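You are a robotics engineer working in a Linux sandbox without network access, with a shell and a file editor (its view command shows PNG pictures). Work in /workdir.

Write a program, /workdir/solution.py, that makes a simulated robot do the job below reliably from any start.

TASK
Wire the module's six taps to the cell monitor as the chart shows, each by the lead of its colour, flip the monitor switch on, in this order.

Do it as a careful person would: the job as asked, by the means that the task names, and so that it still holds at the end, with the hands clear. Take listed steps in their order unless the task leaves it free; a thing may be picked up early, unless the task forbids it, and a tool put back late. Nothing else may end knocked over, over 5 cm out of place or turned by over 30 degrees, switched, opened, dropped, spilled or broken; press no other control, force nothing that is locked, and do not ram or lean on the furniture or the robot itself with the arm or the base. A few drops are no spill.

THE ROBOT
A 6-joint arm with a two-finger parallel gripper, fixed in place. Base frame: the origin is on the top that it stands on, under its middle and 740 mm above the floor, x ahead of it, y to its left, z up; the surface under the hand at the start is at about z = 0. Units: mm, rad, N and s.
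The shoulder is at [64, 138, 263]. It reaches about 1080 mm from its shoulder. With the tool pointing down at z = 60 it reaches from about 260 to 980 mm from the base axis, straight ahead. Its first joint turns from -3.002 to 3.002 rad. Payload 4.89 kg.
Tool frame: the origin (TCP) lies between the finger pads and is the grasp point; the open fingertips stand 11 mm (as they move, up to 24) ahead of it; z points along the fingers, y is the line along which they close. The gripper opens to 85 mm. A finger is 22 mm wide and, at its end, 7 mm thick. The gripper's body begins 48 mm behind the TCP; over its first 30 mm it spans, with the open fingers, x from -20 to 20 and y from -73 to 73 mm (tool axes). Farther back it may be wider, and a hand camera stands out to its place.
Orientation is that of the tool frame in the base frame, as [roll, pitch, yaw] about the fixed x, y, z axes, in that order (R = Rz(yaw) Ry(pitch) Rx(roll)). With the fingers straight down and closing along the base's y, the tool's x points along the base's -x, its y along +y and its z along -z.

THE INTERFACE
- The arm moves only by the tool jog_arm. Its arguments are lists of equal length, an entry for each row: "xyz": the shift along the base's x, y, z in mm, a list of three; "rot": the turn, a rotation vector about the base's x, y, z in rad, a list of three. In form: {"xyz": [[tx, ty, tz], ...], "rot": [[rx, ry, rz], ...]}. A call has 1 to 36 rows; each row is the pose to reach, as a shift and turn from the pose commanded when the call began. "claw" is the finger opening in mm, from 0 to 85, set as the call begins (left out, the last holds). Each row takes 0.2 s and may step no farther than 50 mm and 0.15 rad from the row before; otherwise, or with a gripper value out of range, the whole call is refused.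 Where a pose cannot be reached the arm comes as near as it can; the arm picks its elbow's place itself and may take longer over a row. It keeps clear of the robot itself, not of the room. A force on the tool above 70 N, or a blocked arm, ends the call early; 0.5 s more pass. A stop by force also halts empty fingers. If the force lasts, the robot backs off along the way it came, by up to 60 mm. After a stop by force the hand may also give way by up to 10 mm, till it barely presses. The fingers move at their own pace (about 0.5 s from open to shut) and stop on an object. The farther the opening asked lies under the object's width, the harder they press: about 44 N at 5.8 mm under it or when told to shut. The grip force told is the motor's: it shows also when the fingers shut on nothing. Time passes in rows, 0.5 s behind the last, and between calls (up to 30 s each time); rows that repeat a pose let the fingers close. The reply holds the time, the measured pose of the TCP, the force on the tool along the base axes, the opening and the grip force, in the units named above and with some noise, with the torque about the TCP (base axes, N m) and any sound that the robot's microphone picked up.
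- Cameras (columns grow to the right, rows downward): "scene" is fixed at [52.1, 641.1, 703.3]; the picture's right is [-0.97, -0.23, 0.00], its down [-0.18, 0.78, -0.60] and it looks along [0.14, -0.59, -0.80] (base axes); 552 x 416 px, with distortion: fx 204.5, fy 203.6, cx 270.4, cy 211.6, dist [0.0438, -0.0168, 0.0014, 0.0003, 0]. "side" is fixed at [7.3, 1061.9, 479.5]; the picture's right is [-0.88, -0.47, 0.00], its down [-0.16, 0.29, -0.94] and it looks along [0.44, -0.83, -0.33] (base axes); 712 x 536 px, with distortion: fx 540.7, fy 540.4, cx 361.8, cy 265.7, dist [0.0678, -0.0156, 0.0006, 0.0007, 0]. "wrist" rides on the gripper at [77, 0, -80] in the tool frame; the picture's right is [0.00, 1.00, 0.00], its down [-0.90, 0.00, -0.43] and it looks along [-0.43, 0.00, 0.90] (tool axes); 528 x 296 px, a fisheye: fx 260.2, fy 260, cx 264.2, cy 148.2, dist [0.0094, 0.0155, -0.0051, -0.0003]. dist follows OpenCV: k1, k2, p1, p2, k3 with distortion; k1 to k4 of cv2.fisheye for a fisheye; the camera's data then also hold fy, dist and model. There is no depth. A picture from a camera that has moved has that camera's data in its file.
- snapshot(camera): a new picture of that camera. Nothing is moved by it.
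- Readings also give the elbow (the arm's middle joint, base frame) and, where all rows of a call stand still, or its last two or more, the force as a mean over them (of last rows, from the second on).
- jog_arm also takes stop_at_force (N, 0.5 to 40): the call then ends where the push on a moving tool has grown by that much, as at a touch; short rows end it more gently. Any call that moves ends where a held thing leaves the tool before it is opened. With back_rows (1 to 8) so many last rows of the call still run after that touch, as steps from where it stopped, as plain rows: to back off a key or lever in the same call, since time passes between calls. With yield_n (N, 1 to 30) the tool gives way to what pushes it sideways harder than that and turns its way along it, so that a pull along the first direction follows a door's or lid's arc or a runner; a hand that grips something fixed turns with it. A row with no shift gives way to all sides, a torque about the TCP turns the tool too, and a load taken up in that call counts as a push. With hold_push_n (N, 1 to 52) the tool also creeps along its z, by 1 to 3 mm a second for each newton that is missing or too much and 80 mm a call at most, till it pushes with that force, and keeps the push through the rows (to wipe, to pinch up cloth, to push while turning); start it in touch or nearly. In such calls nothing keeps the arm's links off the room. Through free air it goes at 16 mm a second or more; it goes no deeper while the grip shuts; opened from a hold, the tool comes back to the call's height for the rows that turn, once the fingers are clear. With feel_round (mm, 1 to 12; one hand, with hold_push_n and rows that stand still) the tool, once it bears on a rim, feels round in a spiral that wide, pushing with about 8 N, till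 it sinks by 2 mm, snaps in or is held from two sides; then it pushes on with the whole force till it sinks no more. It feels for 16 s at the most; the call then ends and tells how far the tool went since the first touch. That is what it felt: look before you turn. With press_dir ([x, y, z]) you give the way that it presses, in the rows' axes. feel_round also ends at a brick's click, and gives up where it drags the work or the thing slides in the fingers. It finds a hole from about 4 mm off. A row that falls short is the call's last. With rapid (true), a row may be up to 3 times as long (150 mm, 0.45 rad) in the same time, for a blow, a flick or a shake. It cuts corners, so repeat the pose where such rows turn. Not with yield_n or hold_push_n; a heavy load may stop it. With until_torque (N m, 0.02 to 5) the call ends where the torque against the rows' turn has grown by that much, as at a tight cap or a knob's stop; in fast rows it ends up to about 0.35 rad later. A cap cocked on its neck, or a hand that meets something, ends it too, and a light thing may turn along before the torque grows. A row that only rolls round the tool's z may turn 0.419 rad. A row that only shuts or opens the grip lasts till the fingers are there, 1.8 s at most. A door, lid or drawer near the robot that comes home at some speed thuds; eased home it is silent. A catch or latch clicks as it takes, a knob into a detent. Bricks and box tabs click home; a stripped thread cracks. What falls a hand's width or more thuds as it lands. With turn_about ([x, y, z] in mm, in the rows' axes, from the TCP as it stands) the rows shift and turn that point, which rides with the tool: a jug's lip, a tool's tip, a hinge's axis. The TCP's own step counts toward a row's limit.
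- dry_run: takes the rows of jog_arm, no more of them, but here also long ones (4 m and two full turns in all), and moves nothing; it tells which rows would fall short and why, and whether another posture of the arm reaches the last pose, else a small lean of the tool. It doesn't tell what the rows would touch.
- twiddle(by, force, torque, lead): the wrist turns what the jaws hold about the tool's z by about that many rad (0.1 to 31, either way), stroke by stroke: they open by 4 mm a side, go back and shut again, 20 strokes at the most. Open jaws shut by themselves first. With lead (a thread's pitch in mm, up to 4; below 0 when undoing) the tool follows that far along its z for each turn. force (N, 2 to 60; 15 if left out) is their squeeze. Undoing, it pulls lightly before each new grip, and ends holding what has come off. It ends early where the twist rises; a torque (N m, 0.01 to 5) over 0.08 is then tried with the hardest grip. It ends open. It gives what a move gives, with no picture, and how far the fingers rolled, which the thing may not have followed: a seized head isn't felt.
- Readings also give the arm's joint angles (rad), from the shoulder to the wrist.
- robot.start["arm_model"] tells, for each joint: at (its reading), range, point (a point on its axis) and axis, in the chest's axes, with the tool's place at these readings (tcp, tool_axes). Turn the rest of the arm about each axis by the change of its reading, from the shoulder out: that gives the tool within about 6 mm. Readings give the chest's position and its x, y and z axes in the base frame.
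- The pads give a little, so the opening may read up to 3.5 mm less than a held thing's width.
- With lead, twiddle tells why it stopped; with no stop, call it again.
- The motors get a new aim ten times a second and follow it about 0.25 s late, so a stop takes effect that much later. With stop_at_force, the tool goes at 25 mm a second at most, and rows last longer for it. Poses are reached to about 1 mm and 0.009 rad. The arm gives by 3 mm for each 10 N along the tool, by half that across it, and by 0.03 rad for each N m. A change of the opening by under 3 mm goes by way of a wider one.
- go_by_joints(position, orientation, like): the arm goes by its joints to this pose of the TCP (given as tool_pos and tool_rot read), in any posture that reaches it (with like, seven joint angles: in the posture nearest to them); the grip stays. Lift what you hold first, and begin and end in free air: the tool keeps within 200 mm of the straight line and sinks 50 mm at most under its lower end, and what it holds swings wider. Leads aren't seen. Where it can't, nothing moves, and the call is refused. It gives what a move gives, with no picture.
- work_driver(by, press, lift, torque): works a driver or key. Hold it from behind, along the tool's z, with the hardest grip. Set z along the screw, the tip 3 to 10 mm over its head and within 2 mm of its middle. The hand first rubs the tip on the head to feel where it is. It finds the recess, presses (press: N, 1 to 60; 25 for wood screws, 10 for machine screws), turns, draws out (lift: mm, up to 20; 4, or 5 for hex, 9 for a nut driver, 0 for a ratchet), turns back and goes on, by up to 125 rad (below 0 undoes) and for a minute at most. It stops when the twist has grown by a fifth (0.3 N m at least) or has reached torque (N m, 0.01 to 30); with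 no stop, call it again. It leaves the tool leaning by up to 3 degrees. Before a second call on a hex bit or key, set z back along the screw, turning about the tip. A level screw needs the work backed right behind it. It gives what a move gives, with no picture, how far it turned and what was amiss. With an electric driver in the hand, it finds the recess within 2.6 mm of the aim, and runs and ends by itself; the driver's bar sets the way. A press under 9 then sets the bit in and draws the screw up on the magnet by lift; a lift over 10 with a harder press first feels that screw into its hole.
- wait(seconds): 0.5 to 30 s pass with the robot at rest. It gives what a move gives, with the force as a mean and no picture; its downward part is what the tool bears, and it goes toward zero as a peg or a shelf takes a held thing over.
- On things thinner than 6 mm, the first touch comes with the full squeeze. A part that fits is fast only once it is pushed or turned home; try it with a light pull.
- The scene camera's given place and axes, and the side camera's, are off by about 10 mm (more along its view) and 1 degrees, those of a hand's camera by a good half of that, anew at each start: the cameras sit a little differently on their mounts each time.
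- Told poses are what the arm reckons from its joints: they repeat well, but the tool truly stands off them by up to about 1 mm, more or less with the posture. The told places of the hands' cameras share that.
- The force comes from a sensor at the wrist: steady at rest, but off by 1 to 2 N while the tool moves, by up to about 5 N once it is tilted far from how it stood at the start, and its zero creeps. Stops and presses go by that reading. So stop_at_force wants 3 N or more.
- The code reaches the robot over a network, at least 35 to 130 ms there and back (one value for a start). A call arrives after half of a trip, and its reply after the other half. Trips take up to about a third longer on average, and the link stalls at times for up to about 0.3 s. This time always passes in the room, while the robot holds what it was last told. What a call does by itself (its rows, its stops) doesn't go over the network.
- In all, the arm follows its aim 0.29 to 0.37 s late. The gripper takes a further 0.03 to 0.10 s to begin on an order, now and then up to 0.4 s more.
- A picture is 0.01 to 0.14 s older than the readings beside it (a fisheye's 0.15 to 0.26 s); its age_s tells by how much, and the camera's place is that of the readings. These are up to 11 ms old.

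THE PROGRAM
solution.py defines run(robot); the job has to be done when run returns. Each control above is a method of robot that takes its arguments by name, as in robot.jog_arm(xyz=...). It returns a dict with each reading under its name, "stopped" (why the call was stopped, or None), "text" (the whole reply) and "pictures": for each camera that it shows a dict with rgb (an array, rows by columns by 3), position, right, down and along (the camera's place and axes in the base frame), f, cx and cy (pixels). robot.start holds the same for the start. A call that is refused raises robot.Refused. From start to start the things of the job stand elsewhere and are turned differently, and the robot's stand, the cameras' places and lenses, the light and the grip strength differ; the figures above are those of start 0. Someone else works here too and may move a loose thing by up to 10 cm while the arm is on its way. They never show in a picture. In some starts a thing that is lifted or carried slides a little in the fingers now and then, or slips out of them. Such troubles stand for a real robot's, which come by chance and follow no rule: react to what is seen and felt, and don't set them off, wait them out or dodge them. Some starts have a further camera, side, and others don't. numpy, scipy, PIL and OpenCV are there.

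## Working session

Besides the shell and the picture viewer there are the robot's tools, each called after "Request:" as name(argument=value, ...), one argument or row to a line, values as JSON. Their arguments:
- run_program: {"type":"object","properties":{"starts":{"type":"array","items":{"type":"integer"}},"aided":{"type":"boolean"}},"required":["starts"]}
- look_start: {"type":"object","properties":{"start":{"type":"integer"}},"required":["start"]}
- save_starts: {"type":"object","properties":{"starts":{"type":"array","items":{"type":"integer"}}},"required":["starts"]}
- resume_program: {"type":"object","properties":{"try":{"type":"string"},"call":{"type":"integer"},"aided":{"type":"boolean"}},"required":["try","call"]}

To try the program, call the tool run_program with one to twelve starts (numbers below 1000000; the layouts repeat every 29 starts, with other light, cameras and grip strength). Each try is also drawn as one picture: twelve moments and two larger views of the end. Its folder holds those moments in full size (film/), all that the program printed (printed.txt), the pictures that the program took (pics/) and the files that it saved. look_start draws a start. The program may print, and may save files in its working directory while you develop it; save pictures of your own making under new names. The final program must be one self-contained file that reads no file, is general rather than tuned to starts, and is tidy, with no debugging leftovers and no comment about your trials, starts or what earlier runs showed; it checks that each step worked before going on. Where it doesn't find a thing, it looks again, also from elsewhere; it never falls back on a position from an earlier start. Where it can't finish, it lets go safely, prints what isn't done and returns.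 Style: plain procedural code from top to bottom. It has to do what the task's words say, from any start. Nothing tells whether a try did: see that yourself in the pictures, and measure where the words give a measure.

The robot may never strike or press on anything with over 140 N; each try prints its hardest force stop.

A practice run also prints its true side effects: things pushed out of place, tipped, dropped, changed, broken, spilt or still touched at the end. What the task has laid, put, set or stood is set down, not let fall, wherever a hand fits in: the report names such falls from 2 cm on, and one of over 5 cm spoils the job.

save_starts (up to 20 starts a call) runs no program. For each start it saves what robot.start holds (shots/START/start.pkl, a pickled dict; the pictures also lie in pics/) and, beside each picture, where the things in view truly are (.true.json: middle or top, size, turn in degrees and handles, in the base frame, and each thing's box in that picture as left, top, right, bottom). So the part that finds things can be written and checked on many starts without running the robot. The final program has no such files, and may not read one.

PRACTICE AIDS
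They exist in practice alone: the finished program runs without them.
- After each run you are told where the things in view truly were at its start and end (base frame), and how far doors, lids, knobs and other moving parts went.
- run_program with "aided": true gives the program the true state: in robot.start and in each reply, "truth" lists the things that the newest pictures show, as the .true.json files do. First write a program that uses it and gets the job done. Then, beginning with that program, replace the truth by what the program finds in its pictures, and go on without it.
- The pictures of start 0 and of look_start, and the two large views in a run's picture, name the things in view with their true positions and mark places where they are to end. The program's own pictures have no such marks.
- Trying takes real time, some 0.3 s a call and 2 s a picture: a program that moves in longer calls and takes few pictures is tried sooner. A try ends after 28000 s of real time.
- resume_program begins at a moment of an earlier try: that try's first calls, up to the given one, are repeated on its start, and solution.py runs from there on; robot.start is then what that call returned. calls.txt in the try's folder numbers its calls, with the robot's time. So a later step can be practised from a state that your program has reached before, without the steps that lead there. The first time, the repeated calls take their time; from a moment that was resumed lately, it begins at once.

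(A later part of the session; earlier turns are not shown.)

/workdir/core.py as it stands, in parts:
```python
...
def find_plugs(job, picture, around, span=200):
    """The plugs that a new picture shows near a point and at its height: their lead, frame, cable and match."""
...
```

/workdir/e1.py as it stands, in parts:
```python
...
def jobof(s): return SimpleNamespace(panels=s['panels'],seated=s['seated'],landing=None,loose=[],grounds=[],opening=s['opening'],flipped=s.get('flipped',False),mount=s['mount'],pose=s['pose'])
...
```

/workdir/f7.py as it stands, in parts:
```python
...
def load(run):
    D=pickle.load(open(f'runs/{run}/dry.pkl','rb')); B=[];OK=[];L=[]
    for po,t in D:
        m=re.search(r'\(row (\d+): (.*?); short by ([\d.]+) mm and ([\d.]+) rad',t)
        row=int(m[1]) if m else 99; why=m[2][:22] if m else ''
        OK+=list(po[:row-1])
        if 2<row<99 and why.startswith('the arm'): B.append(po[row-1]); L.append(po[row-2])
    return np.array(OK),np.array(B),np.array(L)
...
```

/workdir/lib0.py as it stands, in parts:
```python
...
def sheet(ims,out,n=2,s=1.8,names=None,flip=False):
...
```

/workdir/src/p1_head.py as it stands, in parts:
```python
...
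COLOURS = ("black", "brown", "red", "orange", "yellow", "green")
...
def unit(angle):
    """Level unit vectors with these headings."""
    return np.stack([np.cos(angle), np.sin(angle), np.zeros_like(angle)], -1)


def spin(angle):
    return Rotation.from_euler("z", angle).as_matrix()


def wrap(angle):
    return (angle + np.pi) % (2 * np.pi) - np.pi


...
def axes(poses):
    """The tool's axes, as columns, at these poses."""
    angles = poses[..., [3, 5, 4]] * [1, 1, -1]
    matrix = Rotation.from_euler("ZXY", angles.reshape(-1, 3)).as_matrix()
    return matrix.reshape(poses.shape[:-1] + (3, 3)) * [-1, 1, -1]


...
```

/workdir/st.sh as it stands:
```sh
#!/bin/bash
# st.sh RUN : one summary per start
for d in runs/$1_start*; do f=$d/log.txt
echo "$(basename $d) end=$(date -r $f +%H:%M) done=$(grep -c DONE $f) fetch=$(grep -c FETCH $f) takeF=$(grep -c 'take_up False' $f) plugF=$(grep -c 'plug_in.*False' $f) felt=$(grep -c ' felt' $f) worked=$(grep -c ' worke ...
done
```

```bash
cd /workdir; ./st.sh 032; grep -h -e 'pull_out' -e 'blocked' -e 'force' -e 'left the' -e slip runs/032_*/log.txt | cut -c1-200; echo; grep -v -e contrast -e knob -e ' turn' -e 'take_up True' -e ground runs/032_start66/log.txt | cut -c1-165 | awk '/search red/{f=1} f' | head -70
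```

```text
032_start30 end=06:07 done=1 fetch=0 takeF=0 plugF=0 felt=1 worked=3 noroute=1 oor=0 
032_start58 end=06:10 done=1 fetch=3 takeF=1 plugF=0 felt=1 worked=2 noroute=0 oor=0 
032_start61 end=06:02 done=1 fetch=0 takeF=0 plugF=0 felt=0 worked=0 noroute=0 oor=0 
032_start62 end=06:04 done=1 fetch=0 takeF=0 plugF=0 felt=0 worked=2 noroute=0 oor=0 
032_start65 end=06:13 done=1 fetch=3 takeF=0 plugF=0 felt=0 worked=0 noroute=0 oor=0 
032_start66 end=06:20 done=1 fetch=2 takeF=1 plugF=1 felt=4 worked=17 noroute=1 oor=0 
032_start72 end=06:29 done=1 fetch=3 takeF=4 plugF=0 felt=1 worked=2 noroute=1 oor=0 
032_start74 end=06:15 done=1 fetch=1 takeF=0 plugF=0 felt=4 worked=6 noroute=1 oor=0 
032_start75 end=06:07 done=1 fetch=1 takeF=0 plugF=0 felt=1 worked=2 noroute=0 oor=0 
032_start76 end=06:08 done=1 fetch=0 takeF=0 plugF=0 felt=1 worked=1 noroute=4 oor=0 
[80 150s]     ['stopped in row 3: the force on the tool passed its limit at 70 N (the readings are from af']
[81 152s]     ['stopped in row 5: the force on the tool passed its limit at 70 N (the readings are from af']
[109 206s]     ['stopped in row 3: the held thing left the tool; the commanded pose is now the measured one']
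[271 528s]     ['stopped in row 3: the held thing left the tool; the commanded pose is now the measured one']
[289 559s]     ['stopped in row 3: the held thing left the tool; the commanded pose is now the measured one']
[306 590s]     ['stopped in row 3: the held thing left the tool; the commanded pose is now the measured one']
[350 668s]  pull_out ('module', 4) False

[189 356s] search red [([0.2, 441.3, -81.7], 0.93), ([-39.1, 436.3, -82.3], 0.92)] truth 
[193 361s]  hover ([0.4, 441.1, -81.7], 0.91, 'd', 22, 'ypr', [0.0, 0.0, 0.0], 'cost', 2.0, '', '')
[205 383s]    before [-18.5   0.3  -0.5] F [-0.  1. -1.] gap 11.5 
[206 386s]    pushed [1.9 0.5 0.1] F [-2.  1. -1.] gap 11.5 
[208 389s]  plug_in ('module', 2) True roll 0
[211 394s] search red [([-31.2, 456.0, 34.1], 0.92)] truth 
[219 416s]  hover ([-31.6, 457.7, 34.1], 0.9, 'd', 52, 'ypr', [0.0, 0.0, 0.0], 'cost', 4.7, 'FETCH', '')
[233 442s]  set_down [-48.4 482.6  19.1]
[236 446s] search red [([-49.2, 483.6, 24.8], 0.91)] truth 
[240 452s]  hover ([-47.9, 484.1, 24.8], 0.91, 'd', 24, 'ypr', [0.0, -2.0, 0.0], 'cost', 10.5, '', '')
[247 466s]    drawn [-68.88 474.03  61.11] -0.28624731630835343
[252 475s]    before [-18.5  -0.3   0. ] F [-1.  2.  0.] gap 11.5 
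[253 479s]    pushed [-0.4  0.2 -0.6] F [-1.  2. -0.] gap 11.2 
[255 482s]  plug_in ('monitor', 2) True roll -30
[261 492s] search orange [([-30.0, -160.9, 90.1], 0.92), ([10.3, -161.1, 89.5], 0.91)] truth 
[272 512s]  hover ([10.2, -160.2, 90.2], 0.9, 'd', 22, 'ypr', [0.0, 3.0, 0.0], 'cost', 2.4, '', 'FLIP')
[284 535s]    before [-18.9  -0.4   0.8] F [-0.  0. -0.] gap 11.5 
[285 538s]    pushed [0.3 1.  0.5] F [-1.  0. -1.] gap 11.5 
[287 541s]  plug_in ('monitor', 3) True roll 0
[297 557s] search orange [([-26.1, -155.3, 34.8], 0.9)] truth 
[301 563s]  hover ([-26.3, -155.6, 37.2], 0.89, 'd', 19, 'ypr', [-25.0, -4.0, 0.0], 'cost', 14.3, '', '')
[310 585s]    drawn [-148.76  377.19   95.  ] 0.0
[315 593s]    before [-19.2  -0.6   0. ] F [-0.  1. -1.] gap 11.2 
[316 595s]    pushed [-15.   -0.5   0. ] F [-3.  1. -1.] gap 11.2 
[317 600s]    felt [-9.5  1.2  2. ] F [-2.  1. -1.] gap 11.2 
[319 603s]    worked [-8.1  0.8  1.9] F [-20.   2.   5.] gap 11.2 
[320 604s]    worked [-6.6  0.7 -0.2] F [-19.   2.   5.] gap 11.2 
[321 606s]    worked [-2.4  0.7 -1.9] F [-11.   2.   2.] gap 11.2 
[323 610s]  plug_in ('module', 3) True roll 0
[326 614s] search yellow [([-62.5, -160.2, 88.3], 0.91), ([-101.5, -160.1, 90.1], 0.91)] truth 
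[326 614s]  LIFT ('module', 4)
[330 620s]  hover ([-63.4, -159.7, 88.8], 0.9, 'd', 24, 'ypr', [-0.0, -4.0, 8.0], 'cost', 7.4, '', '')
[338 634s] DRY (row 10: the arm would meet the robot's body; short by 54.0 mm and 0.0 rad; no clear postu
[339 634s] DRY (row 10: the arm would meet the robot's body; short by 54.0 mm and 0.0 rad; no clear postu
[340 634s] DRY (row 13: the arm would meet the robot's body; short by 54.0 mm and 0.0 rad; no clear postu
[340 634s]    no route [   9.1 -155.6   88.8] [680.     0.76   0.     0.  ]
[342 662s]    aloft [  16.83 -155.75  678.98] [43.63  0.   15.  ] True
[344 692s]    aloft [-52.51 549.25 678.98] [-45.2   0.   15. ] True
[353 704s]    before [-19.5   0.2  -0.6] F [-0.  0. -1.] gap 11.2 
[354 708s]    pushed [ 1.   0.7 -0.2] F [-2.  1. -2.] gap 11.2 
[356 711s]  plug_in ('module', 4) True roll 1
[359 715s] search yellow [([-104.8, 528.2, 75.9], 0.9)] truth 
[370 735s]  hover ([-104.5, 530.1, 76.6], 0.88, 'd', 22, 'ypr', [0.0, 3.0, 0.0], 'cost', 3.3, '', 'FLIP')
[377 748s]    drawn [-109.92  507.59   61.71] -0.29678296753080763
[382 759s]    before [-19.2  -0.1   0.1] F [-0.  1. -1.] gap 11.5 
[383 763s]    pushed [ 0.8  0.7 -0.2] F [-1.  2. -1.] gap 11.2 
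[385 766s]  plug_in ('monitor', 4) True roll -16
[395 780s] search green [([82.3, -162.1, 89.5], 0.86), ([42.3, -162.0, 90.1], 0.86)] truth 
[399 786s]  hover ([81.8, -161.4, 90.1], 0.86, 'd', 22, 'ypr', [0.0, 0.0, -4.0], 'cost', 14.1, '', '')
[411 811s]    before [-19.3  -0.7   0.4] F [ 0.  0. -1.] gap 11.2 
[412 814s]    pushed [-0.8  0.8 -0.5] F [-2.  2. -1.] gap 11.2 
[414 817s]  plug_in ('monitor', 5) True roll 15
[417 822s] search green [([57.0, -173.9, -14.5], 0.86)] truth 
[424 840s]  hover ([57.3, -173.0, -14.5], 0.84, 'd', 52, 'ypr', [-19.0, -35.0, 0.0], 'cost', 10.0, 'FETCH', '')
[438 865s]  set_down [  46.  -216.5   -3.5]
[441 869s] search green [([45.2, -221.1, -31.1], 0.86)] truth 
[445 876s]  hover ([44.6, -221.9, -31.7], 0.86, 'd', 22, 'ypr', [0.0, 3.0, 0.0], 'cost', 2.0, '', '')
[454 898s]    drawn [-148.76  309.19   95.  ] 0.0
[459 906s]    before [-18.1   0.4   0. ] F [ 0.  1. -1.] gap 11.5 
[460 909s]    pushed [ 0.2  0.6 -0.2] F [-1.  2. -1.] gap 11.5 
[462 912s]  plug_in ('module', 5) True roll -12
[477 937s]     ['heard: click', 'stopped in row 27: the torque grew by the amount asked; the commanded pose is now the meas']
[482 943s] DONE {'heard', 'snap', 'click'}
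```

```bash
cd /workdir; grep -v -e contrast -e knob -e ' turn' runs/032_start66/log.txt | cut -c1-185 | awk '/search red/{exit} 1' | sed -n '6,75p'
```

```text
[43 63s]    before [-18.6   0.1   0. ] F [-1.  0.  0.] gap 11.2 
[44 66s]    pushed [ 1.7  0.9 -0.1] F [-2. -0. -1.] gap 11.2 
[46 69s]  plug_in ('module', 0) True roll 0
[49 74s] search black [([-131.3, 468.8, 98.0], 0.79)] truth 
[53 82s]  hover ([-130.2, 470.2, 98.1], 0.79, 'd', 26, 'ypr', [-25.0, -2.0, 0.0], 'cost', 11.9, '', '')
[55 87s]    ground 8.2
[60 95s]  take_up True gap 11.5
[60 95s]    drawn [-126.59  444.69   61.7 ] 0.1823797475503525
[65 104s]    before [-18.9  -0.7  -0.8] F [-1.  1.  0.] gap 11.5 
[66 105s]    pushed [-18.5  -1.2  -0.9] F [-3.  1. -1.] gap 11.5 
[67 123s]    felt [-13.1  -4.3   4.8] F [-7.  3. -1.] gap 11.2 
[69 132s]    felt [ 7.3 -7.2 -0.3] F [-2.  1.  0.] gap 11.2 
[71 135s]    worked [ 7.4 -8.6  1.1] F [-18.   2.   2.] gap 11.2 
[72 137s]    worked [ 7.4 -8.5  1.1] F [-19.  -2.  -3.] gap 11.2 
[73 138s]    worked [ 7.4 -8.2  2.4] F [-19.  -1.  -6.] gap 11.2 
[74 140s]    worked [ 7.8 -7.7  4.4] F [-18.  -0.  -5.] gap 11.2 
[75 142s]    worked [ 7.9 -6.7  6.5] F [-22.  -2.  -6.] gap 11.2 
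[76 144s]    worked [ 7.9 -6.2  8.2] F [-21.  -2.  -6.] gap 11.2 
[77 145s]    worked [ 8.2 -6.2  8.2] F [-18.   2.  -0.] gap 11.2 
[78 147s]    worked [ 8.4 -6.   8. ] F [-20.   2.   6.] gap 11.2 
[79 149s]    worked [ 9.  -6.5  7. ] F [-20.   4.   8.] gap 11.2 
[80 150s]     ['stopped in row 3: the force on the tool passed its limit at 70 N (the readings are from af']
[80 150s]    worked [ 9.1 -6.5  7.7] F [-9.  1.  6.] gap 11.2 
[81 152s]     ['stopped in row 5: the force on the tool passed its limit at 70 N (the readings are from af']
[81 152s]    worked [ 9.6 -6.4  5.2] F [-2.  1. -0.] gap 11.2 
[82 154s]    worked [10.3 -6.4  3.9] F [-16.   2.   6.] gap 11.2 
[83 155s]    worked [10.5 -6.8  3.5] F [-18.   4.   8.] gap 11.2 
[84 158s]  plug_in ('monitor', 0) False roll -18
[91 174s]  set_down [-174.7  463.9   58.1]
[94 179s] search black [([-180.0, 460.8, 151.7], 0.87)] truth 
[102 193s]  hover ([-174.4, 458.1, 152.3], 0.86, 'd', 22, 'ypr', [0.0, 3.0, 0.0], 'cost', 4.9, '', '')
[104 199s]    ground 7.9
[109 206s]     ['stopped in row 3: the held thing left the tool; the commanded pose is now the measured one']
[112 210s]  take_up False gap 19.9
[116 218s] search black [([-182.8, 455.5, 154.8], 0.84)] truth 
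[124 233s]  hover ([-175.8, 456.6, 155.3], 0.86, 'd', 22, 'ypr', [12.0, 3.0, 0.0], 'cost', 6.9, '', '')
[126 240s]    ground 0.2
[131 247s]  take_up True gap 11.5
[131 247s]    drawn [-159.77  447.28   54.81] 0.06781410556607362
[137 259s]    before [-19.2   0.2   0.1] F [-0.  1.  0.] gap 11.5 
[138 261s]    pushed [-12.6   0.5   0.4] F [-0.  1.  0.] gap 11.5 
[139 268s]    felt [-3.8  0.9  0.8] F [-1.  0.  1.] gap 11.5 
[141 271s]    worked [-0.5  0.9 -0. ] F [-11.   2.   4.] gap 11.5 
[143 274s]  plug_in ('monitor', 0) True roll -24
[146 279s] search brown [([31.8, 445.1, -82.3], 0.81), ([71.4, 450.6, -82.3], 0.79)] truth 
[150 285s]  hover ([71.8, 451.0, -82.8], 0.79, 'd', 22, 'ypr', [0.0, 0.0, 0.0], 'cost', 4.0, '', '')
[152 290s]    ground 8.1
[157 298s]  take_up True gap 11.5
[162 307s]    before [-18.8   0.1   0.7] F [-0.  1. -1.] gap 11.5 
[163 311s]    pushed [0.9 0.8 0.6] F [-2.  1. -1.] gap 11.5 
[165 314s]  plug_in ('module', 1) True roll 0
[168 318s] search brown [([46.5, 462.3, -18.8], 0.81)] truth 
[172 323s]  hover ([47.3, 462.4, -19.0], 0.81, 'd', 22, 'ypr', [0.0, 0.0, 0.0], 'cost', 17.3, '', '')
[174 328s]    ground 8.1
[179 336s]  take_up True gap 11.2
[179 336s]    drawn [ 27.4  469.3   60.99] 0.05729459537711061
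[183 345s]    before [-18.9   0.1   0.1] F [-1.  2.  0.] gap 11.2 
[184 349s]    pushed [ 1.4  0.8 -0.2] F [-2.  2. -1.] gap 11.2 
[186 352s]  plug_in ('monitor', 1) True roll -26
```

```bash
cd /workdir; grep -v -e contrast -e knob -e ' turn' -e before -e pushed -e drawn runs/032_start72/log.txt | cut -c1-150 | awk '/search yellow/{f=1} /search green/{exit} f' 
```

```text
[225 403s] search yellow [([-71.3, -156.2, 87.8], 0.91), ([-110.8, -154.4, 87.3], 0.91)] truth 
[225 403s]  LIFT ('module', 4)
[229 410s]  hover ([-71.8, -156.4, 88.5], 0.9, 'd', 22, 'ypr', [0.0, -4.0, 8.0], 'cost', 5.9, '', '')
[231 415s]    ground 7.3
[234 420s]  take_up True gap 11.2
[235 420s] DRY (row 10: the arm would meet the robot's body; short by 53.0 mm and 0.0 rad; no clear postu
[236 420s] DRY (row 10: the arm would meet the robot's body; short by 53.0 mm and 0.0 rad; no clear postu
[237 420s] DRY (row 13: the arm would meet the robot's body; short by 55.0 mm and 0.0 rad; no clear postu
[237 420s]    no route [  -0.6 -152.9   88.5] [680.     0.81   0.     0.  ]
[239 449s]    aloft [   7.2  -153.13  678.98] [46.17  0.   15.  ] True
[241 479s]    aloft [-54.08 548.88 678.98] [-42.32   0.    15.  ] True
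[253 498s]  plug_in ('module', 4) True roll 0
[256 502s] search yellow [([-122.2, 530.7, 73.2], 0.89)] truth 
[264 515s]  hover ([-122.0, 525.2, 74.3], 0.89, 'd', 22, 'ypr', [12.0, 3.0, 0.0], 'cost', 6.6, '', '')
[266 521s]    ground 7.5
[271 528s]     ['stopped in row 3: the held thing left the tool; the commanded pose is now the measured one']
[274 532s]  take_up False gap 26.0
[278 538s] search yellow [([-122.6, 531.2, 76.7], 0.9)] truth 
[282 547s]  hover ([-122.2, 526.6, 76.3], 0.89, 'd', 22, 'ypr', [0.0, 3.0, 0.0], 'cost', 6.6, '', '')
[284 553s]    ground 7.2
[289 559s]     ['stopped in row 3: the held thing left the tool; the commanded pose is now the measured one']
[292 564s]  take_up False gap 19.9
[295 569s] search yellow [([-122.6, 532.0, 75.0], 0.91)] truth 
[299 577s]  hover ([-123.5, 527.7, 75.6], 0.89, 'd', 22, 'ypr', [-12.0, 3.0, 0.0], 'cost', 7.4, '', '')
[301 583s]    ground 7.6
[306 590s]     ['stopped in row 3: the held thing left the tool; the commanded pose is now the measured one']
[309 594s]  take_up False gap 26.0
[312 599s] search yellow [([-121.9, 532.6, 72.5], 0.9)] truth 
[320 612s]  hover ([-121.5, 527.5, 73.8], 0.89, 'd', 22, 'ypr', [25.0, 3.0, 0.0], 'cost', 8.7, '', '')
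[322 618s]    ground 7.6
[326 624s]     ['heard: thud']
[330 632s]  take_up False gap 31.9
[340 645s] search yellow [([-234.2, 565.4, 102.0], 0.86)] truth 
[346 658s]     ['heard: pop']
[350 668s]  set_down [-234.2  565.4  102. ]
[350 668s]  pull_out ('module', 4) False
[357 680s] search yellow [([-238.0, 564.5, 98.3], 0.87)] truth 
[361 686s]  hover ([-238.3, 561.6, 99.0], 0.88, 'd', 22, 'ypr', [0.0, 0.0, 0.0], 'cost', 2.3, '', '')
[363 692s]    ground -0.4
[368 700s]  take_up True gap 11.2
[376 715s]  plug_in ('module', 4) True roll 0
[391 731s] search yellow [([-27.0, 267.5, 33.8], 0.74)] truth 
[399 754s]  hover ([-25.3, 261.0, 14.6], 0.65, 'd', 52, 'ypr', [5.0, 0.0, 0.0], 'cost', 8.1, 'FETCH', '')
[401 758s]    ground 3.4
[402 760s]    ground 3.5
[407 767s]  take_up True gap 4.5
[414 786s]  set_down [-99.1 365.9   4.6]
[417 789s] search yellow [([-94.3, 382.2, 33.8], 0.89)] truth 
[425 812s]  hover ([-95.4, 382.9, 33.8], 0.78, 'd', 67, 'ypr', [16.0, 0.0, 0.0], 'cost', 5.5, 'FETCH', '')
[427 817s]    ground -0.4
[432 825s]  take_up True gap 2.8
[439 840s]  set_down [-137.   391.2    4.3]
[442 843s] search yellow [([-143.7, 415.4, 42.9], 0.9)] truth 
[446 851s]  hover ([-147.0, 412.4, 42.3], 0.88, 'd', 22, 'ypr', [0.0, 3.0, 0.0], 'cost', 16.7, '', '')
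[448 857s]    ground -0.4
[453 865s]  take_up True gap 11.5
[461 882s]  plug_in ('monitor', 4) True roll 22
```

```bash
cd /workdir; cat > g1.py <<'E'
from e1 import *
import glob
from multiprocessing import Pool
def one(run):
    S=pickle.load(open(run+'/shots.pkl','rb')); out=[]
    for a,b in zip(S,S[1:]):
        if not (80<b['pose'][2]<115 and b['truth'] and not b['tag'] and not a['tag'] and len(b['panels'])==2 and b['opening']<40): continue
        jb=jobof(b); around=np.r_[b['pose'][:2]+70*axes(b['pose'])[:2,2],14]
        P=find_plugs(jb,b['pic'],around,span=70)
        if not P: continue
        p=min(P,key=lambda p:np.linalg.norm(p.frame[:2]-13*unit(p.frame[3])[:2]-around[:2]))
        Q=[q for q in find_plugs(jobof(a),a['pic'],around,span=70) if q.lead==p.lead and np.linalg.norm(q.frame[:2]-p.frame[:2])<12]
        if not Q: continue
        q=Q[0]; T=[t for t in b['truth'] if t['name']==COLOURS[p.lead]+' plug' and np.linalg.norm(np.array(t['centre'][:2])-p.frame[:2])<22]
        if not T: continue
        mid=lambda p:p.frame[:3]-13*unit(p.frame[3])
        s=lambda p:((mid(p)-p.eye)/(mid(p)-p.eye)[2])[:2]
        R=spin(p.frame[3])[:2,:2]; d=(mid(q)-mid(p))[:2]@R; ds=(s(p)-s(q))@R
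        out.append([p.lead,T[0]['centre'][2],T[0].get('tilt',90),*d,*ds,np.degrees(wrap(q.frame[3]-p.frame[3]))])
    return out
if __name__=='__main__':
    D=np.array(sum(Pool(2).map(one,sorted(glob.glob('runs/029_*')+glob.glob('runs/021_*'))),[])); np.save('g1.npy',D)
E
python g1.py; python - <<'E'
import numpy as np
np.set_printoptions(suppress=True,precision=2,linewidth=200)
D=np.load('/workdir/g1.npy'); print(len(D)); h=D[:,1]-14; res=D[:,3:5]-h[:,None]*D[:,5:7]
m=D[:,1]==14
print('res mean/std',res[m].mean(0),res[m].std(0),np.percentile(abs(res[m]),[95,100],axis=0)); print('|ds|',np.percentile(abs(D[:,5:7]),[10,50,90],axis=0))
w=np.array([1/1.0,1/0.5]); est=((D[:,3:5]*w)*(D[:,5:7]*w)).sum(1)/((D[:,5:7]*w)**2).sum(1); sg=1/np.sqrt(((D[:,5:7]*w)**2).sum(1))
print('on mat est',np.percentile(est[m],[0,2,10,50,90,98,100]),'sigma',np.percentile(sg,[10,50,90]))
print(np.c_[D[~m],est[~m]+14,sg[~m]])
E
```

```text
218
res mean/std [-0.01 -0.18] [0.7  0.38] [[1.34 0.88]
 [3.07 1.33]]
|ds| [[0.25 0.05]
 [0.37 0.16]
 [0.63 0.34]]
on mat est [-3.26 -2.11 -1.26  0.31  1.77  2.51  3.47] sigma [1.09 2.05 2.84]
[[ 3.   16.   78.   -1.53  0.99 -0.25  0.29 -5.39 17.87  1.6 ]
 [ 3.   16.   78.   -0.3   0.56 -0.29 -0.06  2.41 13.49  3.14]
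 [ 3.   16.   78.    0.11  1.61 -0.22  0.21 -2.41 20.02  2.14]
 [ 4.   16.   87.   -0.37  1.47 -0.13  0.31 -0.57 18.73  1.6 ]
 [ 3.   16.   78.   -0.64 -0.66 -0.28 -0.06  0.57 17.63  3.24]
 [ 3.   16.   76.   -0.22  0.19 -0.31 -0.06  2.52 14.21  3.03]
 [ 3.   16.   76.   -0.45  0.41 -0.2   0.18 -1.15 16.32  2.46]
 [ 3.   16.   76.    0.11  0.64 -0.29  0.05  0.57 15.09  3.26]
 [ 3.   15.   86.    0.09  0.09 -0.18  0.17 -1.15 14.29  2.54]
 [ 0.   18.   87.   -1.65 -2.22 -0.28 -0.43 -0.57 19.2   1.1 ]
 [ 0.   18.   87.   -1.54 -2.18 -0.22 -0.57  1.26 17.97  0.87]
 [ 3.   15.   86.    0.15  0.02 -0.39  0.06  0.   13.67  2.46]
 [ 3.   16.   81.   -0.43  0.93 -0.24  0.35 -3.67 16.56  1.35]
 [ 3.   15.   86.    0.22 -0.34 -0.2   0.21 -1.83 12.47  2.18]
 [ 3.   16.   80.   -0.31  0.36 -0.27  0.39 -4.24 14.95  1.22]
 [ 3.   16.   81.    0.17  0.63 -0.23  0.33 -2.5  15.62  1.43]
 [ 4.   15.   87.   -0.53 -0.12 -0.3   0.17  0.   14.38  2.19]
 [ 3.   16.   80.    0.9   0.93 -0.22  0.37 -3.67 15.98  1.3 ]
 [ 4.   15.   87.   -1.86 -0.5  -1.04 -0.04  0.11 15.85  0.96]
 [ 3.   16.   81.    0.96  0.21 -0.22  0.39 -4.24 14.18  1.22]
 [ 3.   15.   86.    0.15 -0.72 -0.15 -0.02 -0.57 15.57  6.43]
 [ 3.   16.   81.    0.69  0.47 -0.22  0.33 -3.19 14.96  1.43]]
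```

```bash
cd /workdir; python - <<'E'
from e1 import *
S=pickle.load(open('runs/032_start66/shots.pkl','rb')); A=[s for s in S if s['call'] in (49,53,65,102)]
S=pickle.load(open('runs/032_start72/shots.pkl','rb')); A+=[s for s in S if s['call'] in (256,264)]
sheet([s['pic']['rgb'] for s in A],'v.png',s=1.25,names=[s['call'] for s in A])
E
```

```text
(no output)
```

View /workdir/v.png

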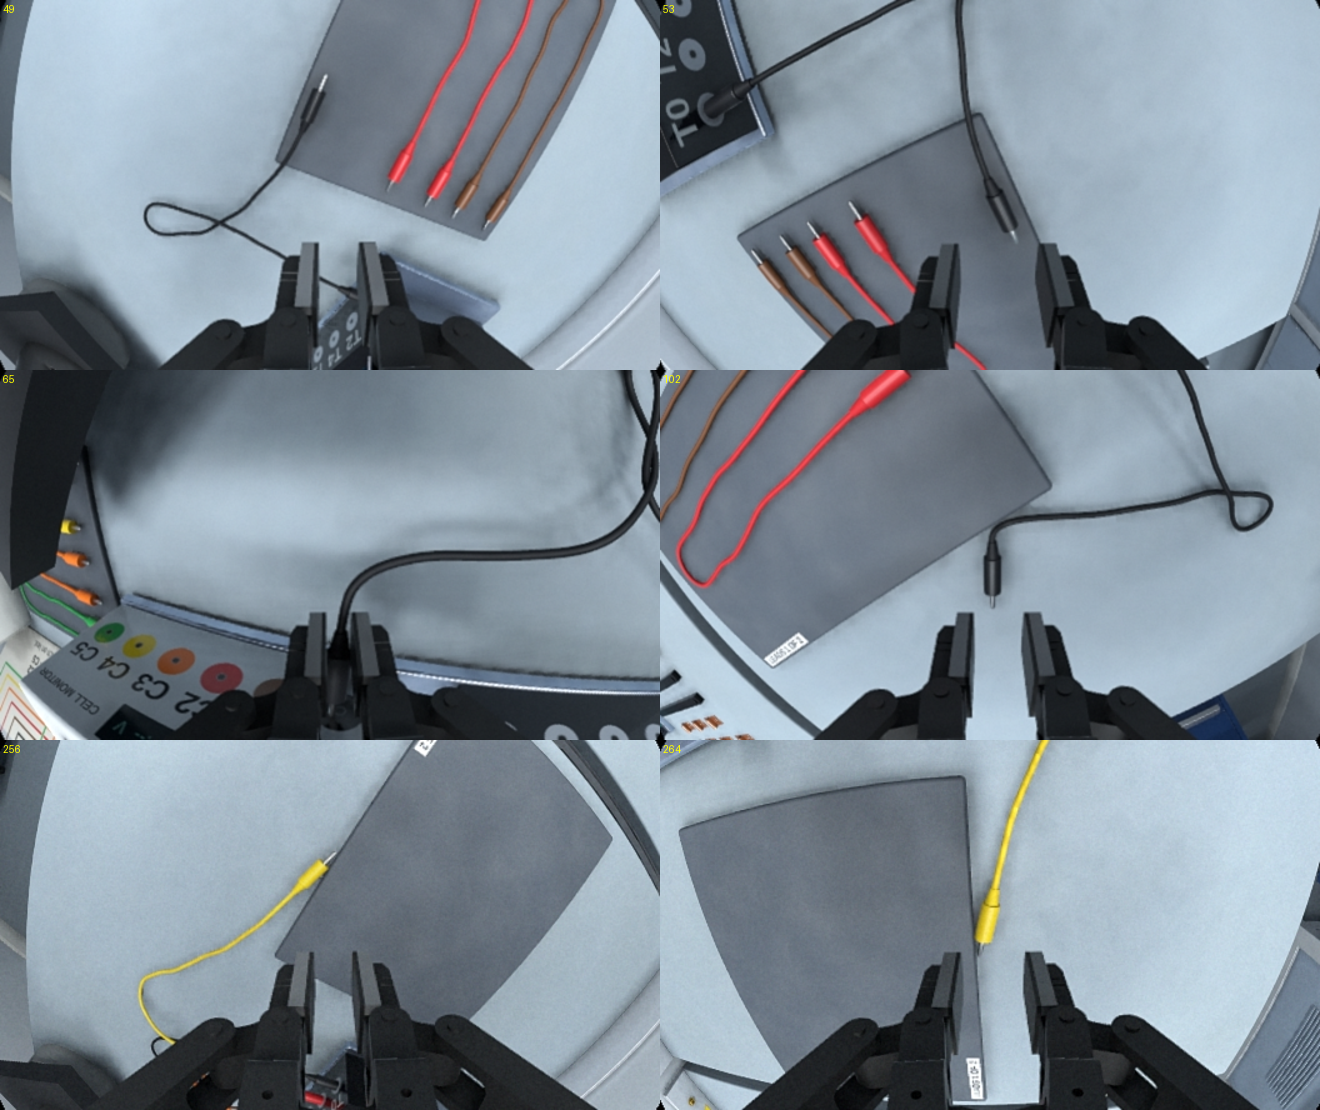

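```bash
cd /workdir && wc -l src/* && cat build.sh && cat src/p1_head.py src/p2_move.py
```

```text
   24 src/dev_tools.py
  243 src/p1_head.py
  148 src/p2_move.py
   63 src/p3_see.py
  146 src/p4_fixture.py
  148 src/p5_plugs.py
  127 src/p6_plan.py
  273 src/p7_handle.py
   95 src/p8_finish.py
   19 src/t1.py
   38 src/t2.py
 1324 total
#!/bin/sh
cd /workdir; cat src/p[1-8]_*.py > core.py; cat src/p[1-8]_*.py src/dev_tools.py src/t2.py > solution.py
"""Wire the module's six taps to the cell monitor, then turn the monitor's switch on.

A pose is [x, y, z, yaw, pitch, roll]: the TCP in the base frame, the heading of a plug between
the fingers, the hand's lean back toward its camera, and its roll about that plug.
A frame is [x, y, z, yaw]: for a panel, the middle of its socket row and the way into it; for a
plug, the place where its pin leaves its body and the way that the pin points.
"""
import re
from types import SimpleNamespace

import cv2
import numpy as np
from scipy.ndimage import distance_transform_edt
from scipy.optimize import least_squares
from scipy.sparse.csgraph import dijkstra
from scipy.spatial.transform import Rotation

# The chart: lead n joins tap Tn to input Cn. Seen from the front, the taps stand in this order.
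COLOURS = ("black", "brown", "red", "orange", "yellow", "green")
TAP_ORDER = (0, 2, 4, 1, 3, 5)
HUES = (None, 22, 0, 20, 45, 135)

# Sizes of the parts, in mm.
SOCKET_Y = 85.0 - 34.0 * np.arange(6)
SOCKET_Z = 50.0
RING_RADIUS = {"monitor": 12.0, "module": 10.0}
MODULE_Y = 250.0
MONITOR_TOP, MODULE_TOP, KNOB_TOP = 125.0, 108.0, 152.0
KNOB = np.array([39.5, -55.0])
KNOB_OFF, KNOB_ON = np.radians(33.0), np.radians(-35.0)
BODY, PIN, CONE, RADIUS = 26.0, 14.0, 10.0, 6.0
CABLE_RADIUS, CABLE_REACH, CABLE_STEP = 2.5, 410.0, 6.0
TIP = 24.5
MAT = 8.0
HOVER = 70.0
HANG = 650.0
AWKWARD = 14.0
STANDOFF = 5.0
RELEASE = 16.0
TRAVEL_COST = np.array([1, 1, 1, 80, 150, 150])
HANGING_POINT = np.array([60.0, 0.0, 30.0])
CAMERA = np.array([77.0, 0.0, -80.0])
SHOULDER = np.array([60.0, 0.0, 263.0])
MAST = np.array([-87.0, -165.0])

# A plug's outline in its frame, as points and the way inward, each x + iy: front, flanks, cone and cable.
OUTLINE = np.array([[y * 1j, -1] for y in np.linspace(-4.5, 4.5, 6)]
                   + [[x + y * side * 1j, -side * 1j] for side in (-1, 1) for x, y in (
                       (-2, 6), (-7, 6), (-11, 6), (-15, 6), (-19, 6), (-23, 6), (-29, 4.2), (-32, 3.5),
                       (-35, 2.7), (-38, 2.4), (-41, 2.4), (-44, 2.4))])
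MATCH = 0.55
SOFT = 0.08

# Where to look for the leads, in the monitor's frame.
SEARCH_SPOTS = [(-40, 440), (-40, -190), (-110, 330), (-110, 130), (-110, -70), (-40, 580), (-40, -330),
                (-200, 440), (-200, -190), (100, 480), (-240, 130)]

# Solids as [x from, x to, y from, y to, z from, z to].
STAND = [-120, 150, -215, 130, 68, 100]
MONITOR = [[0, 168, -110, 110, 0, MONITOR_TOP], [24, 55, -70, -40, MONITOR_TOP, 134]]
MODULE = [[0, 23, -105, 105, 0, 88], [23, 180, -92, 92, 0, 120]]
BASE_PLATE = [-8, 190, -122, 368, 0, 12]
CHART_AND_BIN = [[130, 330, -520, -130, 0, 60], [160, 330, -520, -130, 60, 140], [200, 330, -520, -130, 140, 290],
                 [-120, 130, -640, -450, 0, 110]]
HAND = [[-19.5, 19.5, -65, 65, -103, -48], [-34, 34, -34, 34, -240, -103], [-53, -20, -16, 16, -121, -83],
        [66, 100, -14, 14, -120, -80]]

# The links of the shut fingers as [half depth, half width, z from, z to].
LINKS = [[14.5, 24, -20, -10], [15.5, 34, -30, -20], [17.5, 46, -48, -30]]


class Unfinished(Exception):
    """A step that could not be done."""


# ---------------------------------------------------------------- geometry

def unit(angle):
    """Level unit vectors with these headings."""
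    return np.stack([np.cos(angle), np.sin(angle), np.zeros_like(angle)], -1)


def spin(angle):
    return Rotation.from_euler("z", angle).as_matrix()


def wrap(angle):
    return (angle + np.pi) % (2 * np.pi) - np.pi


def dot(a, b):
    return np.sum(a * b, -1)


def place(frame, x, y, z=0.0):
    """Base coordinates of points given along a frame's axes, with z as their height."""
    local = np.stack(np.broadcast_arrays(x, y, z), -1)
    return local @ spin(frame[3]).T + [frame[0], frame[1], 0.0]


def local(frame, points):
    """The reverse of place."""
    return (points - np.array([frame[0], frame[1], 0.0])) @ spin(frame[3])


def axes(poses):
    """The tool's axes, as columns, at these poses."""
    angles = poses[..., [3, 5, 4]] * [1, 1, -1]
    matrix = Rotation.from_euler("ZXY", angles.reshape(-1, 3)).as_matrix()
    return matrix.reshape(poses.shape[:-1] + (3, 3)) * [-1, 1, -1]


def poses_with(points, held_at, yaw, pitch, roll):
    """The poses that bring the tool's point held_at onto these points."""
    angles = np.stack(np.broadcast_arrays(yaw, pitch, roll), -1).astype(float)
    poses = np.concatenate([np.zeros_like(angles), angles], -1)
    poses[..., :3] = points - dot(axes(poses), np.asarray(held_at, float)[..., None, :])
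    return poses


def shifted(poses, by):
    return poses + np.r_[by, 0.0, 0.0, 0.0]


def backed(poses, by):
    """Poses drawn back along the fingers."""
    return np.concatenate([poses[..., :3] - by * axes(poses)[..., 2], poses[..., 3:]], -1)


def grid(*values):
    """Every combination of these values, as one flat array for each."""
    return [part.ravel() for part in np.meshgrid(*values, indexing="ij")]


def solid(limits, frame=(0.0, 0.0, 0.0, 0.0)):
    """A box in a frame, as its middle, axes and half sizes."""
    limits = np.reshape(limits, (3, 2)).astype(float)
    return place(frame, *limits.mean(1)), spin(frame[3]), np.diff(limits)[:, 0] / 2


def hand_parts(opening):
    pad, finger = opening / 2 + 7, opening / 2 + 13.5
    links = [[-x, x, -min(y + opening / 2, 73), min(y + opening / 2, 73), z0, z1] for x, y, z0, z1 in LINKS]
    return [[-11, 11, -pad, pad, 0, TIP], [-12, 12, -finger, finger, -10, TIP - 3]] + links + HAND


def clearance(poses, parts, solids):
    """For each pose, the least gap up to 20 mm between the hand's parts and the solids, by separating axes."""
    if not len(poses):
        return np.zeros(0)
    limits = np.reshape(parts, (-1, 3, 2))
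    halves = np.diff(limits)[..., 0] / 2
    tool = axes(poses)
    middles = poses[:, None, :3] + limits.mean(2) @ tool.transpose(0, 2, 1)
    gaps = np.full(len(poses), 20.0)
    for middle, frame, half in solids:
        offsets = (middles - middle) @ frame
        pose, part = np.nonzero((abs(offsets) - half).max(-1) < np.linalg.norm(halves, axis=1) + 20)
        own = (frame.T @ tool[pose]).transpose(0, 2, 1)
        fixed = np.broadcast_to(np.eye(3), own.shape)
        crossed = np.cross(own[:, :, None], fixed[:, None]).reshape(-1, 9, 3) + 1e-9
        ways = np.concatenate([own, fixed, crossed / np.linalg.norm(crossed, axis=-1, keepdims=True)], 1)
        apart = (abs(dot(ways, offsets[pose, part, None])) - abs(ways) @ half
                 - dot(abs(ways @ own.transpose(0, 2, 1)), halves[part, None]))
        np.minimum.at(gaps, pose, apart.max(1))
    return gaps


def to_segment(points, start, end):
    span = end - start
    share = np.clip(dot(points - start, span) / (dot(span, span) + 1e-9), 0, 1)
    return np.linalg.norm(points - start - share[:, None] * span, axis=-1)


def distance(points, solids):
    """How far these points are from the nearest of the solids."""
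    gaps = [np.linalg.norm(np.maximum(abs((points - middle) @ frame) - half, 0), axis=-1) for middle, frame, half in solids]
    return np.min(gaps, 0) if gaps else np.full(points.shape[:-1], np.inf)


def slack(job, poses):
    """For each pose, about how many mm the arm has to spare before it meets itself, the bench or a joint's end."""
    tool = axes(poses)
    along = tool[:, :, 2]
    wrist = poses[:, :3] - 242 * along
    radius = np.maximum(np.linalg.norm((wrist - SHOULDER)[:, :2], axis=1), 135)
    first = np.arctan2(wrist[:, 1], wrist[:, 0] - SHOULDER[0]) - np.arcsin(134 / radius)
    ahead, aside = unit(first), unit(first + np.pi / 2)
    link = np.cross(aside, along)
    link /= np.linalg.norm(link, axis=-1, keepdims=True)
    knuckle = wrist + (-100 if job.flipped else 100) * link
    out, up = dot(knuckle - SHOULDER, ahead), knuckle[:, 2] - SHOULDER[2]
    span = np.hypot(out, up)
    bend = np.arccos(np.clip((span ** 2 - 425 ** 2 - 392 ** 2) / (2 * 425 * 392), -1, 1))
    second = np.arctan2(out, up) - np.arctan2(392 * np.sin(bend), 425 + 392 * np.cos(bend))
    fourth = second + bend - np.arctan2(link[:, 2], -dot(link, ahead)) - np.pi * job.flipped
    last = np.arctan2(dot(tool[:, :, 0], np.cross(along, link)), dot(tool[:, :, 0], link))
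    last = first - poses[:, 3] + wrap(last - first + poses[:, 3]) + np.pi * job.flipped
    root = SHOULDER + 138 * aside
    elbow = root + 425 * (np.sin(second)[:, None] * ahead + np.cos(second)[:, None] * [0, 0, 1])
    body, lens, foot = wrist + 160 * along, poses[:, :3] + tool @ [85, 0, -100], SHOULDER - [0, 0, 160]
    forearm = distance(knuckle - np.multiply.outer([0, 70, 140], aside), bench_solids(job)).min(0)
    chain = [point[:, :2] for point in (elbow, elbow - 131 * aside, knuckle - 131 * aside, knuckle - 140 * aside)]
    return np.min([800 - span, 200 * (fourth + 1.12), 200 * (3.02 - abs(last)), 200 * (first + 2.2),
                   to_segment(knuckle, root, elbow) - 140, to_segment(wrist - 42 * along, root, elbow) - 110,
                   knuckle[:, 2] - (215 if job.flipped else 140), forearm - 58,
                   to_segment(body, SHOULDER, root) - 150, to_segment(body, foot, SHOULDER) - 160,
                   to_segment(lens, root, elbow) - 105, to_segment(lens, foot, SHOULDER) - 110,
                   *[to_segment(MAST, start, end) - 94 for start, end in zip(chain, chain[1:])],
                   clearance(poses, hand_parts(16), [solid(STAND)]) - 1], 0)


def in_posture(job, flipped):
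    """The job as it would be with the wrist flipped or not. Flipped, the arm folds less near its own base."""
    return SimpleNamespace(**{**vars(job), "flipped": flipped})


def bench_solids(job):
    """The module, the monitor and what else stands on the bench."""
    if not job.panels:
        return []
    monitor, module = job.panels["monitor"], job.panels["module"]
    bar = np.r_[place(monitor, *KNOB), monitor[3] + KNOB_OFF]
    return ([solid(box, monitor) for box in MONITOR + [BASE_PLATE] + CHART_AND_BIN]
            + [solid(box, module) for box in MODULE] + [solid([-18, 18, -6, 6, MONITOR_TOP, KNOB_TOP + 1], bar)])


def plug_solid(frame):
    return solid([-BODY - CONE / 2, 0, -5, 5, frame[2] - 4.5, frame[2] + 4.5], frame)


def socket_frame(job, socket):
    """The frame of a plug that is home in this socket, a pair of a panel's name and a lead's number."""
    name, lead = socket
    panel = job.panels[name]
    column = lead if name == "monitor" else TAP_ORDER.index(lead)
    return np.r_[place(panel, 0.0, SOCKET_Y[column], panel[2]), panel[3]]


def obstacles(job):
    return bench_solids(job) + [plug_solid(socket_frame(job, socket)) for socket in job.seated]


# ---------------------------------------------------------------- motion

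def measured(job, reply):
    """The pose that a reply tells, with its yaw counted on from the commanded one."""
    tool = Rotation.from_euler("xyz", reply["tool_rot"]).as_matrix() * [-1, 1, -1]
    yaw, roll, pitch = Rotation.from_matrix(tool).as_euler("ZXY")
    return np.r_[reply["tool_pos"], job.pose[3] + wrap(yaw - job.pose[3]), -pitch, roll]


def rows_through(start, stops, step):
    """Poses at most a step apart from the start through the stops, with a rest at each stop."""
    rows = []
    for stop in stops:
        change = stop - start
        count = int(np.ceil(max(np.linalg.norm(change[:3]) / step, np.linalg.norm(change[3:]) / 0.12)))
        if count:
            rows += [start + change * (k + 1) / count for k in range(count)] + [stop] * 2
        start = stop
    return np.array(rows or [start])


def as_jog(start, rows):
    """Rows as shifts and turns from the start."""
    turns = Rotation.from_matrix(axes(rows) @ axes(start).T).as_rotvec()
    for k in range(1, len(turns)):
        other = turns[k] * (1 - 2 * np.pi / (np.linalg.norm(turns[k]) + 1e-9))
        if np.linalg.norm(other - turns[k - 1]) < np.linalg.norm(turns[k] - turns[k - 1]):
            turns[k] = other
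    return {"xyz": (rows[:, :3] - start[:3]).tolist(), "rot": turns.tolist()}


def move(job, *stops, step=40.0, rest=1, **options):
    """Go straight through the stops. The last reply is returned; job.arrived tells how it ended."""
    rows = rows_through(job.pose, stops, step)
    rows = np.vstack([rows[:-1]] + [stops[-1]] * (rest - 1)) if len(rows) > 1 else np.repeat(rows, rest, 0)
    while len(rows):
        too_far = np.flatnonzero(np.linalg.norm(rows[:, 3:] - job.pose[3:], axis=1) > 2.4)
        count = min(36, len(rows), *too_far[:1])
        reply = job.robot.jog_arm(**as_jog(job.pose, rows[:count]), **options)
        job.pose, rows = rows[count - 1], rows[count:]
        job.heard.update(re.findall(r"\w+", " ".join(re.findall(r"^heard.*", reply["text"], re.MULTILINE))))
        job.arrived = not reply["stopped"] and "out of reach" not in reply["text"]
        if not job.arrived or "hold_push_n" in options:
            job.pose = measured(job, reply)
            break
    job.reading = reply
    return reply


def grip(job, opening):
    """Set the fingers and return the gap that they come to."""
    job.opening = max(opening, 12)
    return move(job, job.pose, rest=4, claw=opening)["finger_gap"]


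def within_reach(job, stops):
    """Ask the arm whether it can pass through these stops."""
    rows = rows_through(job.pose, stops, 60.0)
    rows = rows[np.unique(np.linspace(0, len(rows) - 1, 36).round().astype(int))]
    try:
        return "short" not in job.robot.dry_run(**as_jog(job.pose, rows))["text"]
    except job.robot.Refused:
        return False


def route(job, goal, hold, wary):
    """The shortest clear way to the goal through random poses, as its stops, or None."""
    ends, solids, random = np.array([job.pose, goal]), obstacles(job), np.random.default_rng(wary)

    def gaps(poses):
        hand = clearance(poses, hand_parts(job.opening), solids)
        return np.minimum(hand, clearance(poses, hold.parts, solids + [solid(STAND)])) if hold else hand

    end_gaps, end_slacks = gaps(ends), slack(job, ends)
    anchor = hold.anchor if hold else goal[:3]
    tether = max(CABLE_REACH, *np.linalg.norm(ends[:, :3] - anchor, axis=1) + 20) if hold else np.inf

    def clear(poses):
        offsets = poses[:, None] - ends
        away = np.maximum(np.linalg.norm(offsets * TRAVEL_COST, axis=2) - 25, 0)
        height = np.min(ends[:, 2] - 1 + np.linalg.norm(offsets[..., :2], axis=2), 1).clip(None, 100)
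        spare = np.min(np.minimum(end_slacks - 1, 2) + 0.04 * wary * away, 1).clip(None, 2 + 6 * wary)
        room = np.min(np.minimum(end_gaps - 0.5, 12 - 4 * wary) + 0.3 / 3 ** wary * away, 1).clip(None, 12)
        return ((poses[:, 2] > height) & (np.linalg.norm(poses[:, :3] - anchor, axis=1) < tether)
                & (slack(job, poses) > spare) & (gaps(poses) > room))

    if clear(rows_through(job.pose, [goal], 8.0)).all():
        return [goal]
    nodes = ends[0] + random.uniform(-0.4, 1.4, (2000, 1)).clip(0, 1) * (ends[1] - ends[0])
    nodes[:, 2] += random.exponential(60, 2000)
    nodes += random.normal(0, [110, 110, 0, 0.4, 0.25, 0.35], (2000, 6)) * random.uniform(0, 1, (2000, 1)) ** 2
    nodes = np.vstack([backed(ends, rise) for rise in (35, 70, 105)] + [nodes])
    nodes = np.vstack([ends, nodes[clear(nodes)][:130 + 60 * wary]])
    a, b = np.triu_indices(len(nodes), 1)
    for share in (0.5, 0.2, 0.8):
        keep = clear(nodes[a] + share * (nodes[b] - nodes[a]))
        a, b = a[keep], b[keep]
    lengths = np.full((len(nodes), len(nodes)), np.inf)
    lengths[a, b] = lengths[b, a] = np.linalg.norm((nodes[a] - nodes[b]) * TRAVEL_COST, axis=1) + 30
    checked = set()
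    for _ in range(1000):
        parents, path = dijkstra(lengths, indices=1, return_predecessors=True)[1], [0]
        if parents[0] < 0:
            return None
        while path[-1] != 1:
            path.append(parents[path[-1]])
        for a, b in set(zip(path, path[1:])) - checked:
            checked.add((a, b))
            if not clear(rows_through(nodes[a], [nodes[b]], 8.0)).all():
                lengths[a, b] = lengths[b, a] = np.inf
        if np.isfinite(lengths[path[:-1], path[1:]]).all():
            return list(nodes[path[1:]])
    return None


def travel(job, goal, then=(), hold=None, **options):
    """Go to the goal by a clear way, provided that the poses 'then' can be reached from there."""
    for wary in range(3):
        stops = route(job, goal, hold, wary)
        if stops and within_reach(job, stops + list(then)):
            move(job, *stops, step=25.0 if hold else 40.0, rest=2, **options)
            return job.arrived
    return False


def tool_at(job, joints):
    """The tool's position and orientation at these joint angles."""
    model = job.robot.start["arm_model"]
    position, tool = np.array(model["tcp"]), Rotation.from_matrix(np.transpose(model["tool_axes"]))
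    for point, axis, change in list(zip(model["point"], model["axis"], joints - model["at"]))[::-1]:
        turn = Rotation.from_rotvec(np.multiply(axis, change))
        position, tool = point + turn.apply(position - point), turn * tool
    return {"position": (position + [0, 0, SHOULDER[2]]).tolist(), "orientation": tool.as_euler("xyz").tolist()}


def set_wrist(job, flipped):
    """Flip the wrist, or flip it back, high above the module and the monitor. Tells whether it is as asked."""
    if job.flipped != flipped:
        middle = place(job.panels["monitor"], 60.0, MODULE_Y / 2) - SHOULDER
        plain = np.array([np.arctan2(middle[1], middle[0]) - 0.35, 0.1, 0, 2.05, 2.15, np.pi / 2, -0.8])
        path = np.linspace(plain, plain + np.pi * np.array([0, 0, 0, 0, -1, -1, 1]), 6)[::1 if flipped else -1]
        if travel(job, np.r_[tool_at(job, path[0])["position"], plain[0] - plain[6], 0, 0]):
            for joints in path[1:]:
                job.reading = job.robot.go_by_joints(**tool_at(job, joints), like=joints.tolist())
            job.pose, job.flipped = measured(job, job.reading), job.reading["joint angles"][5] < 0
    return job.flipped == flipped
```

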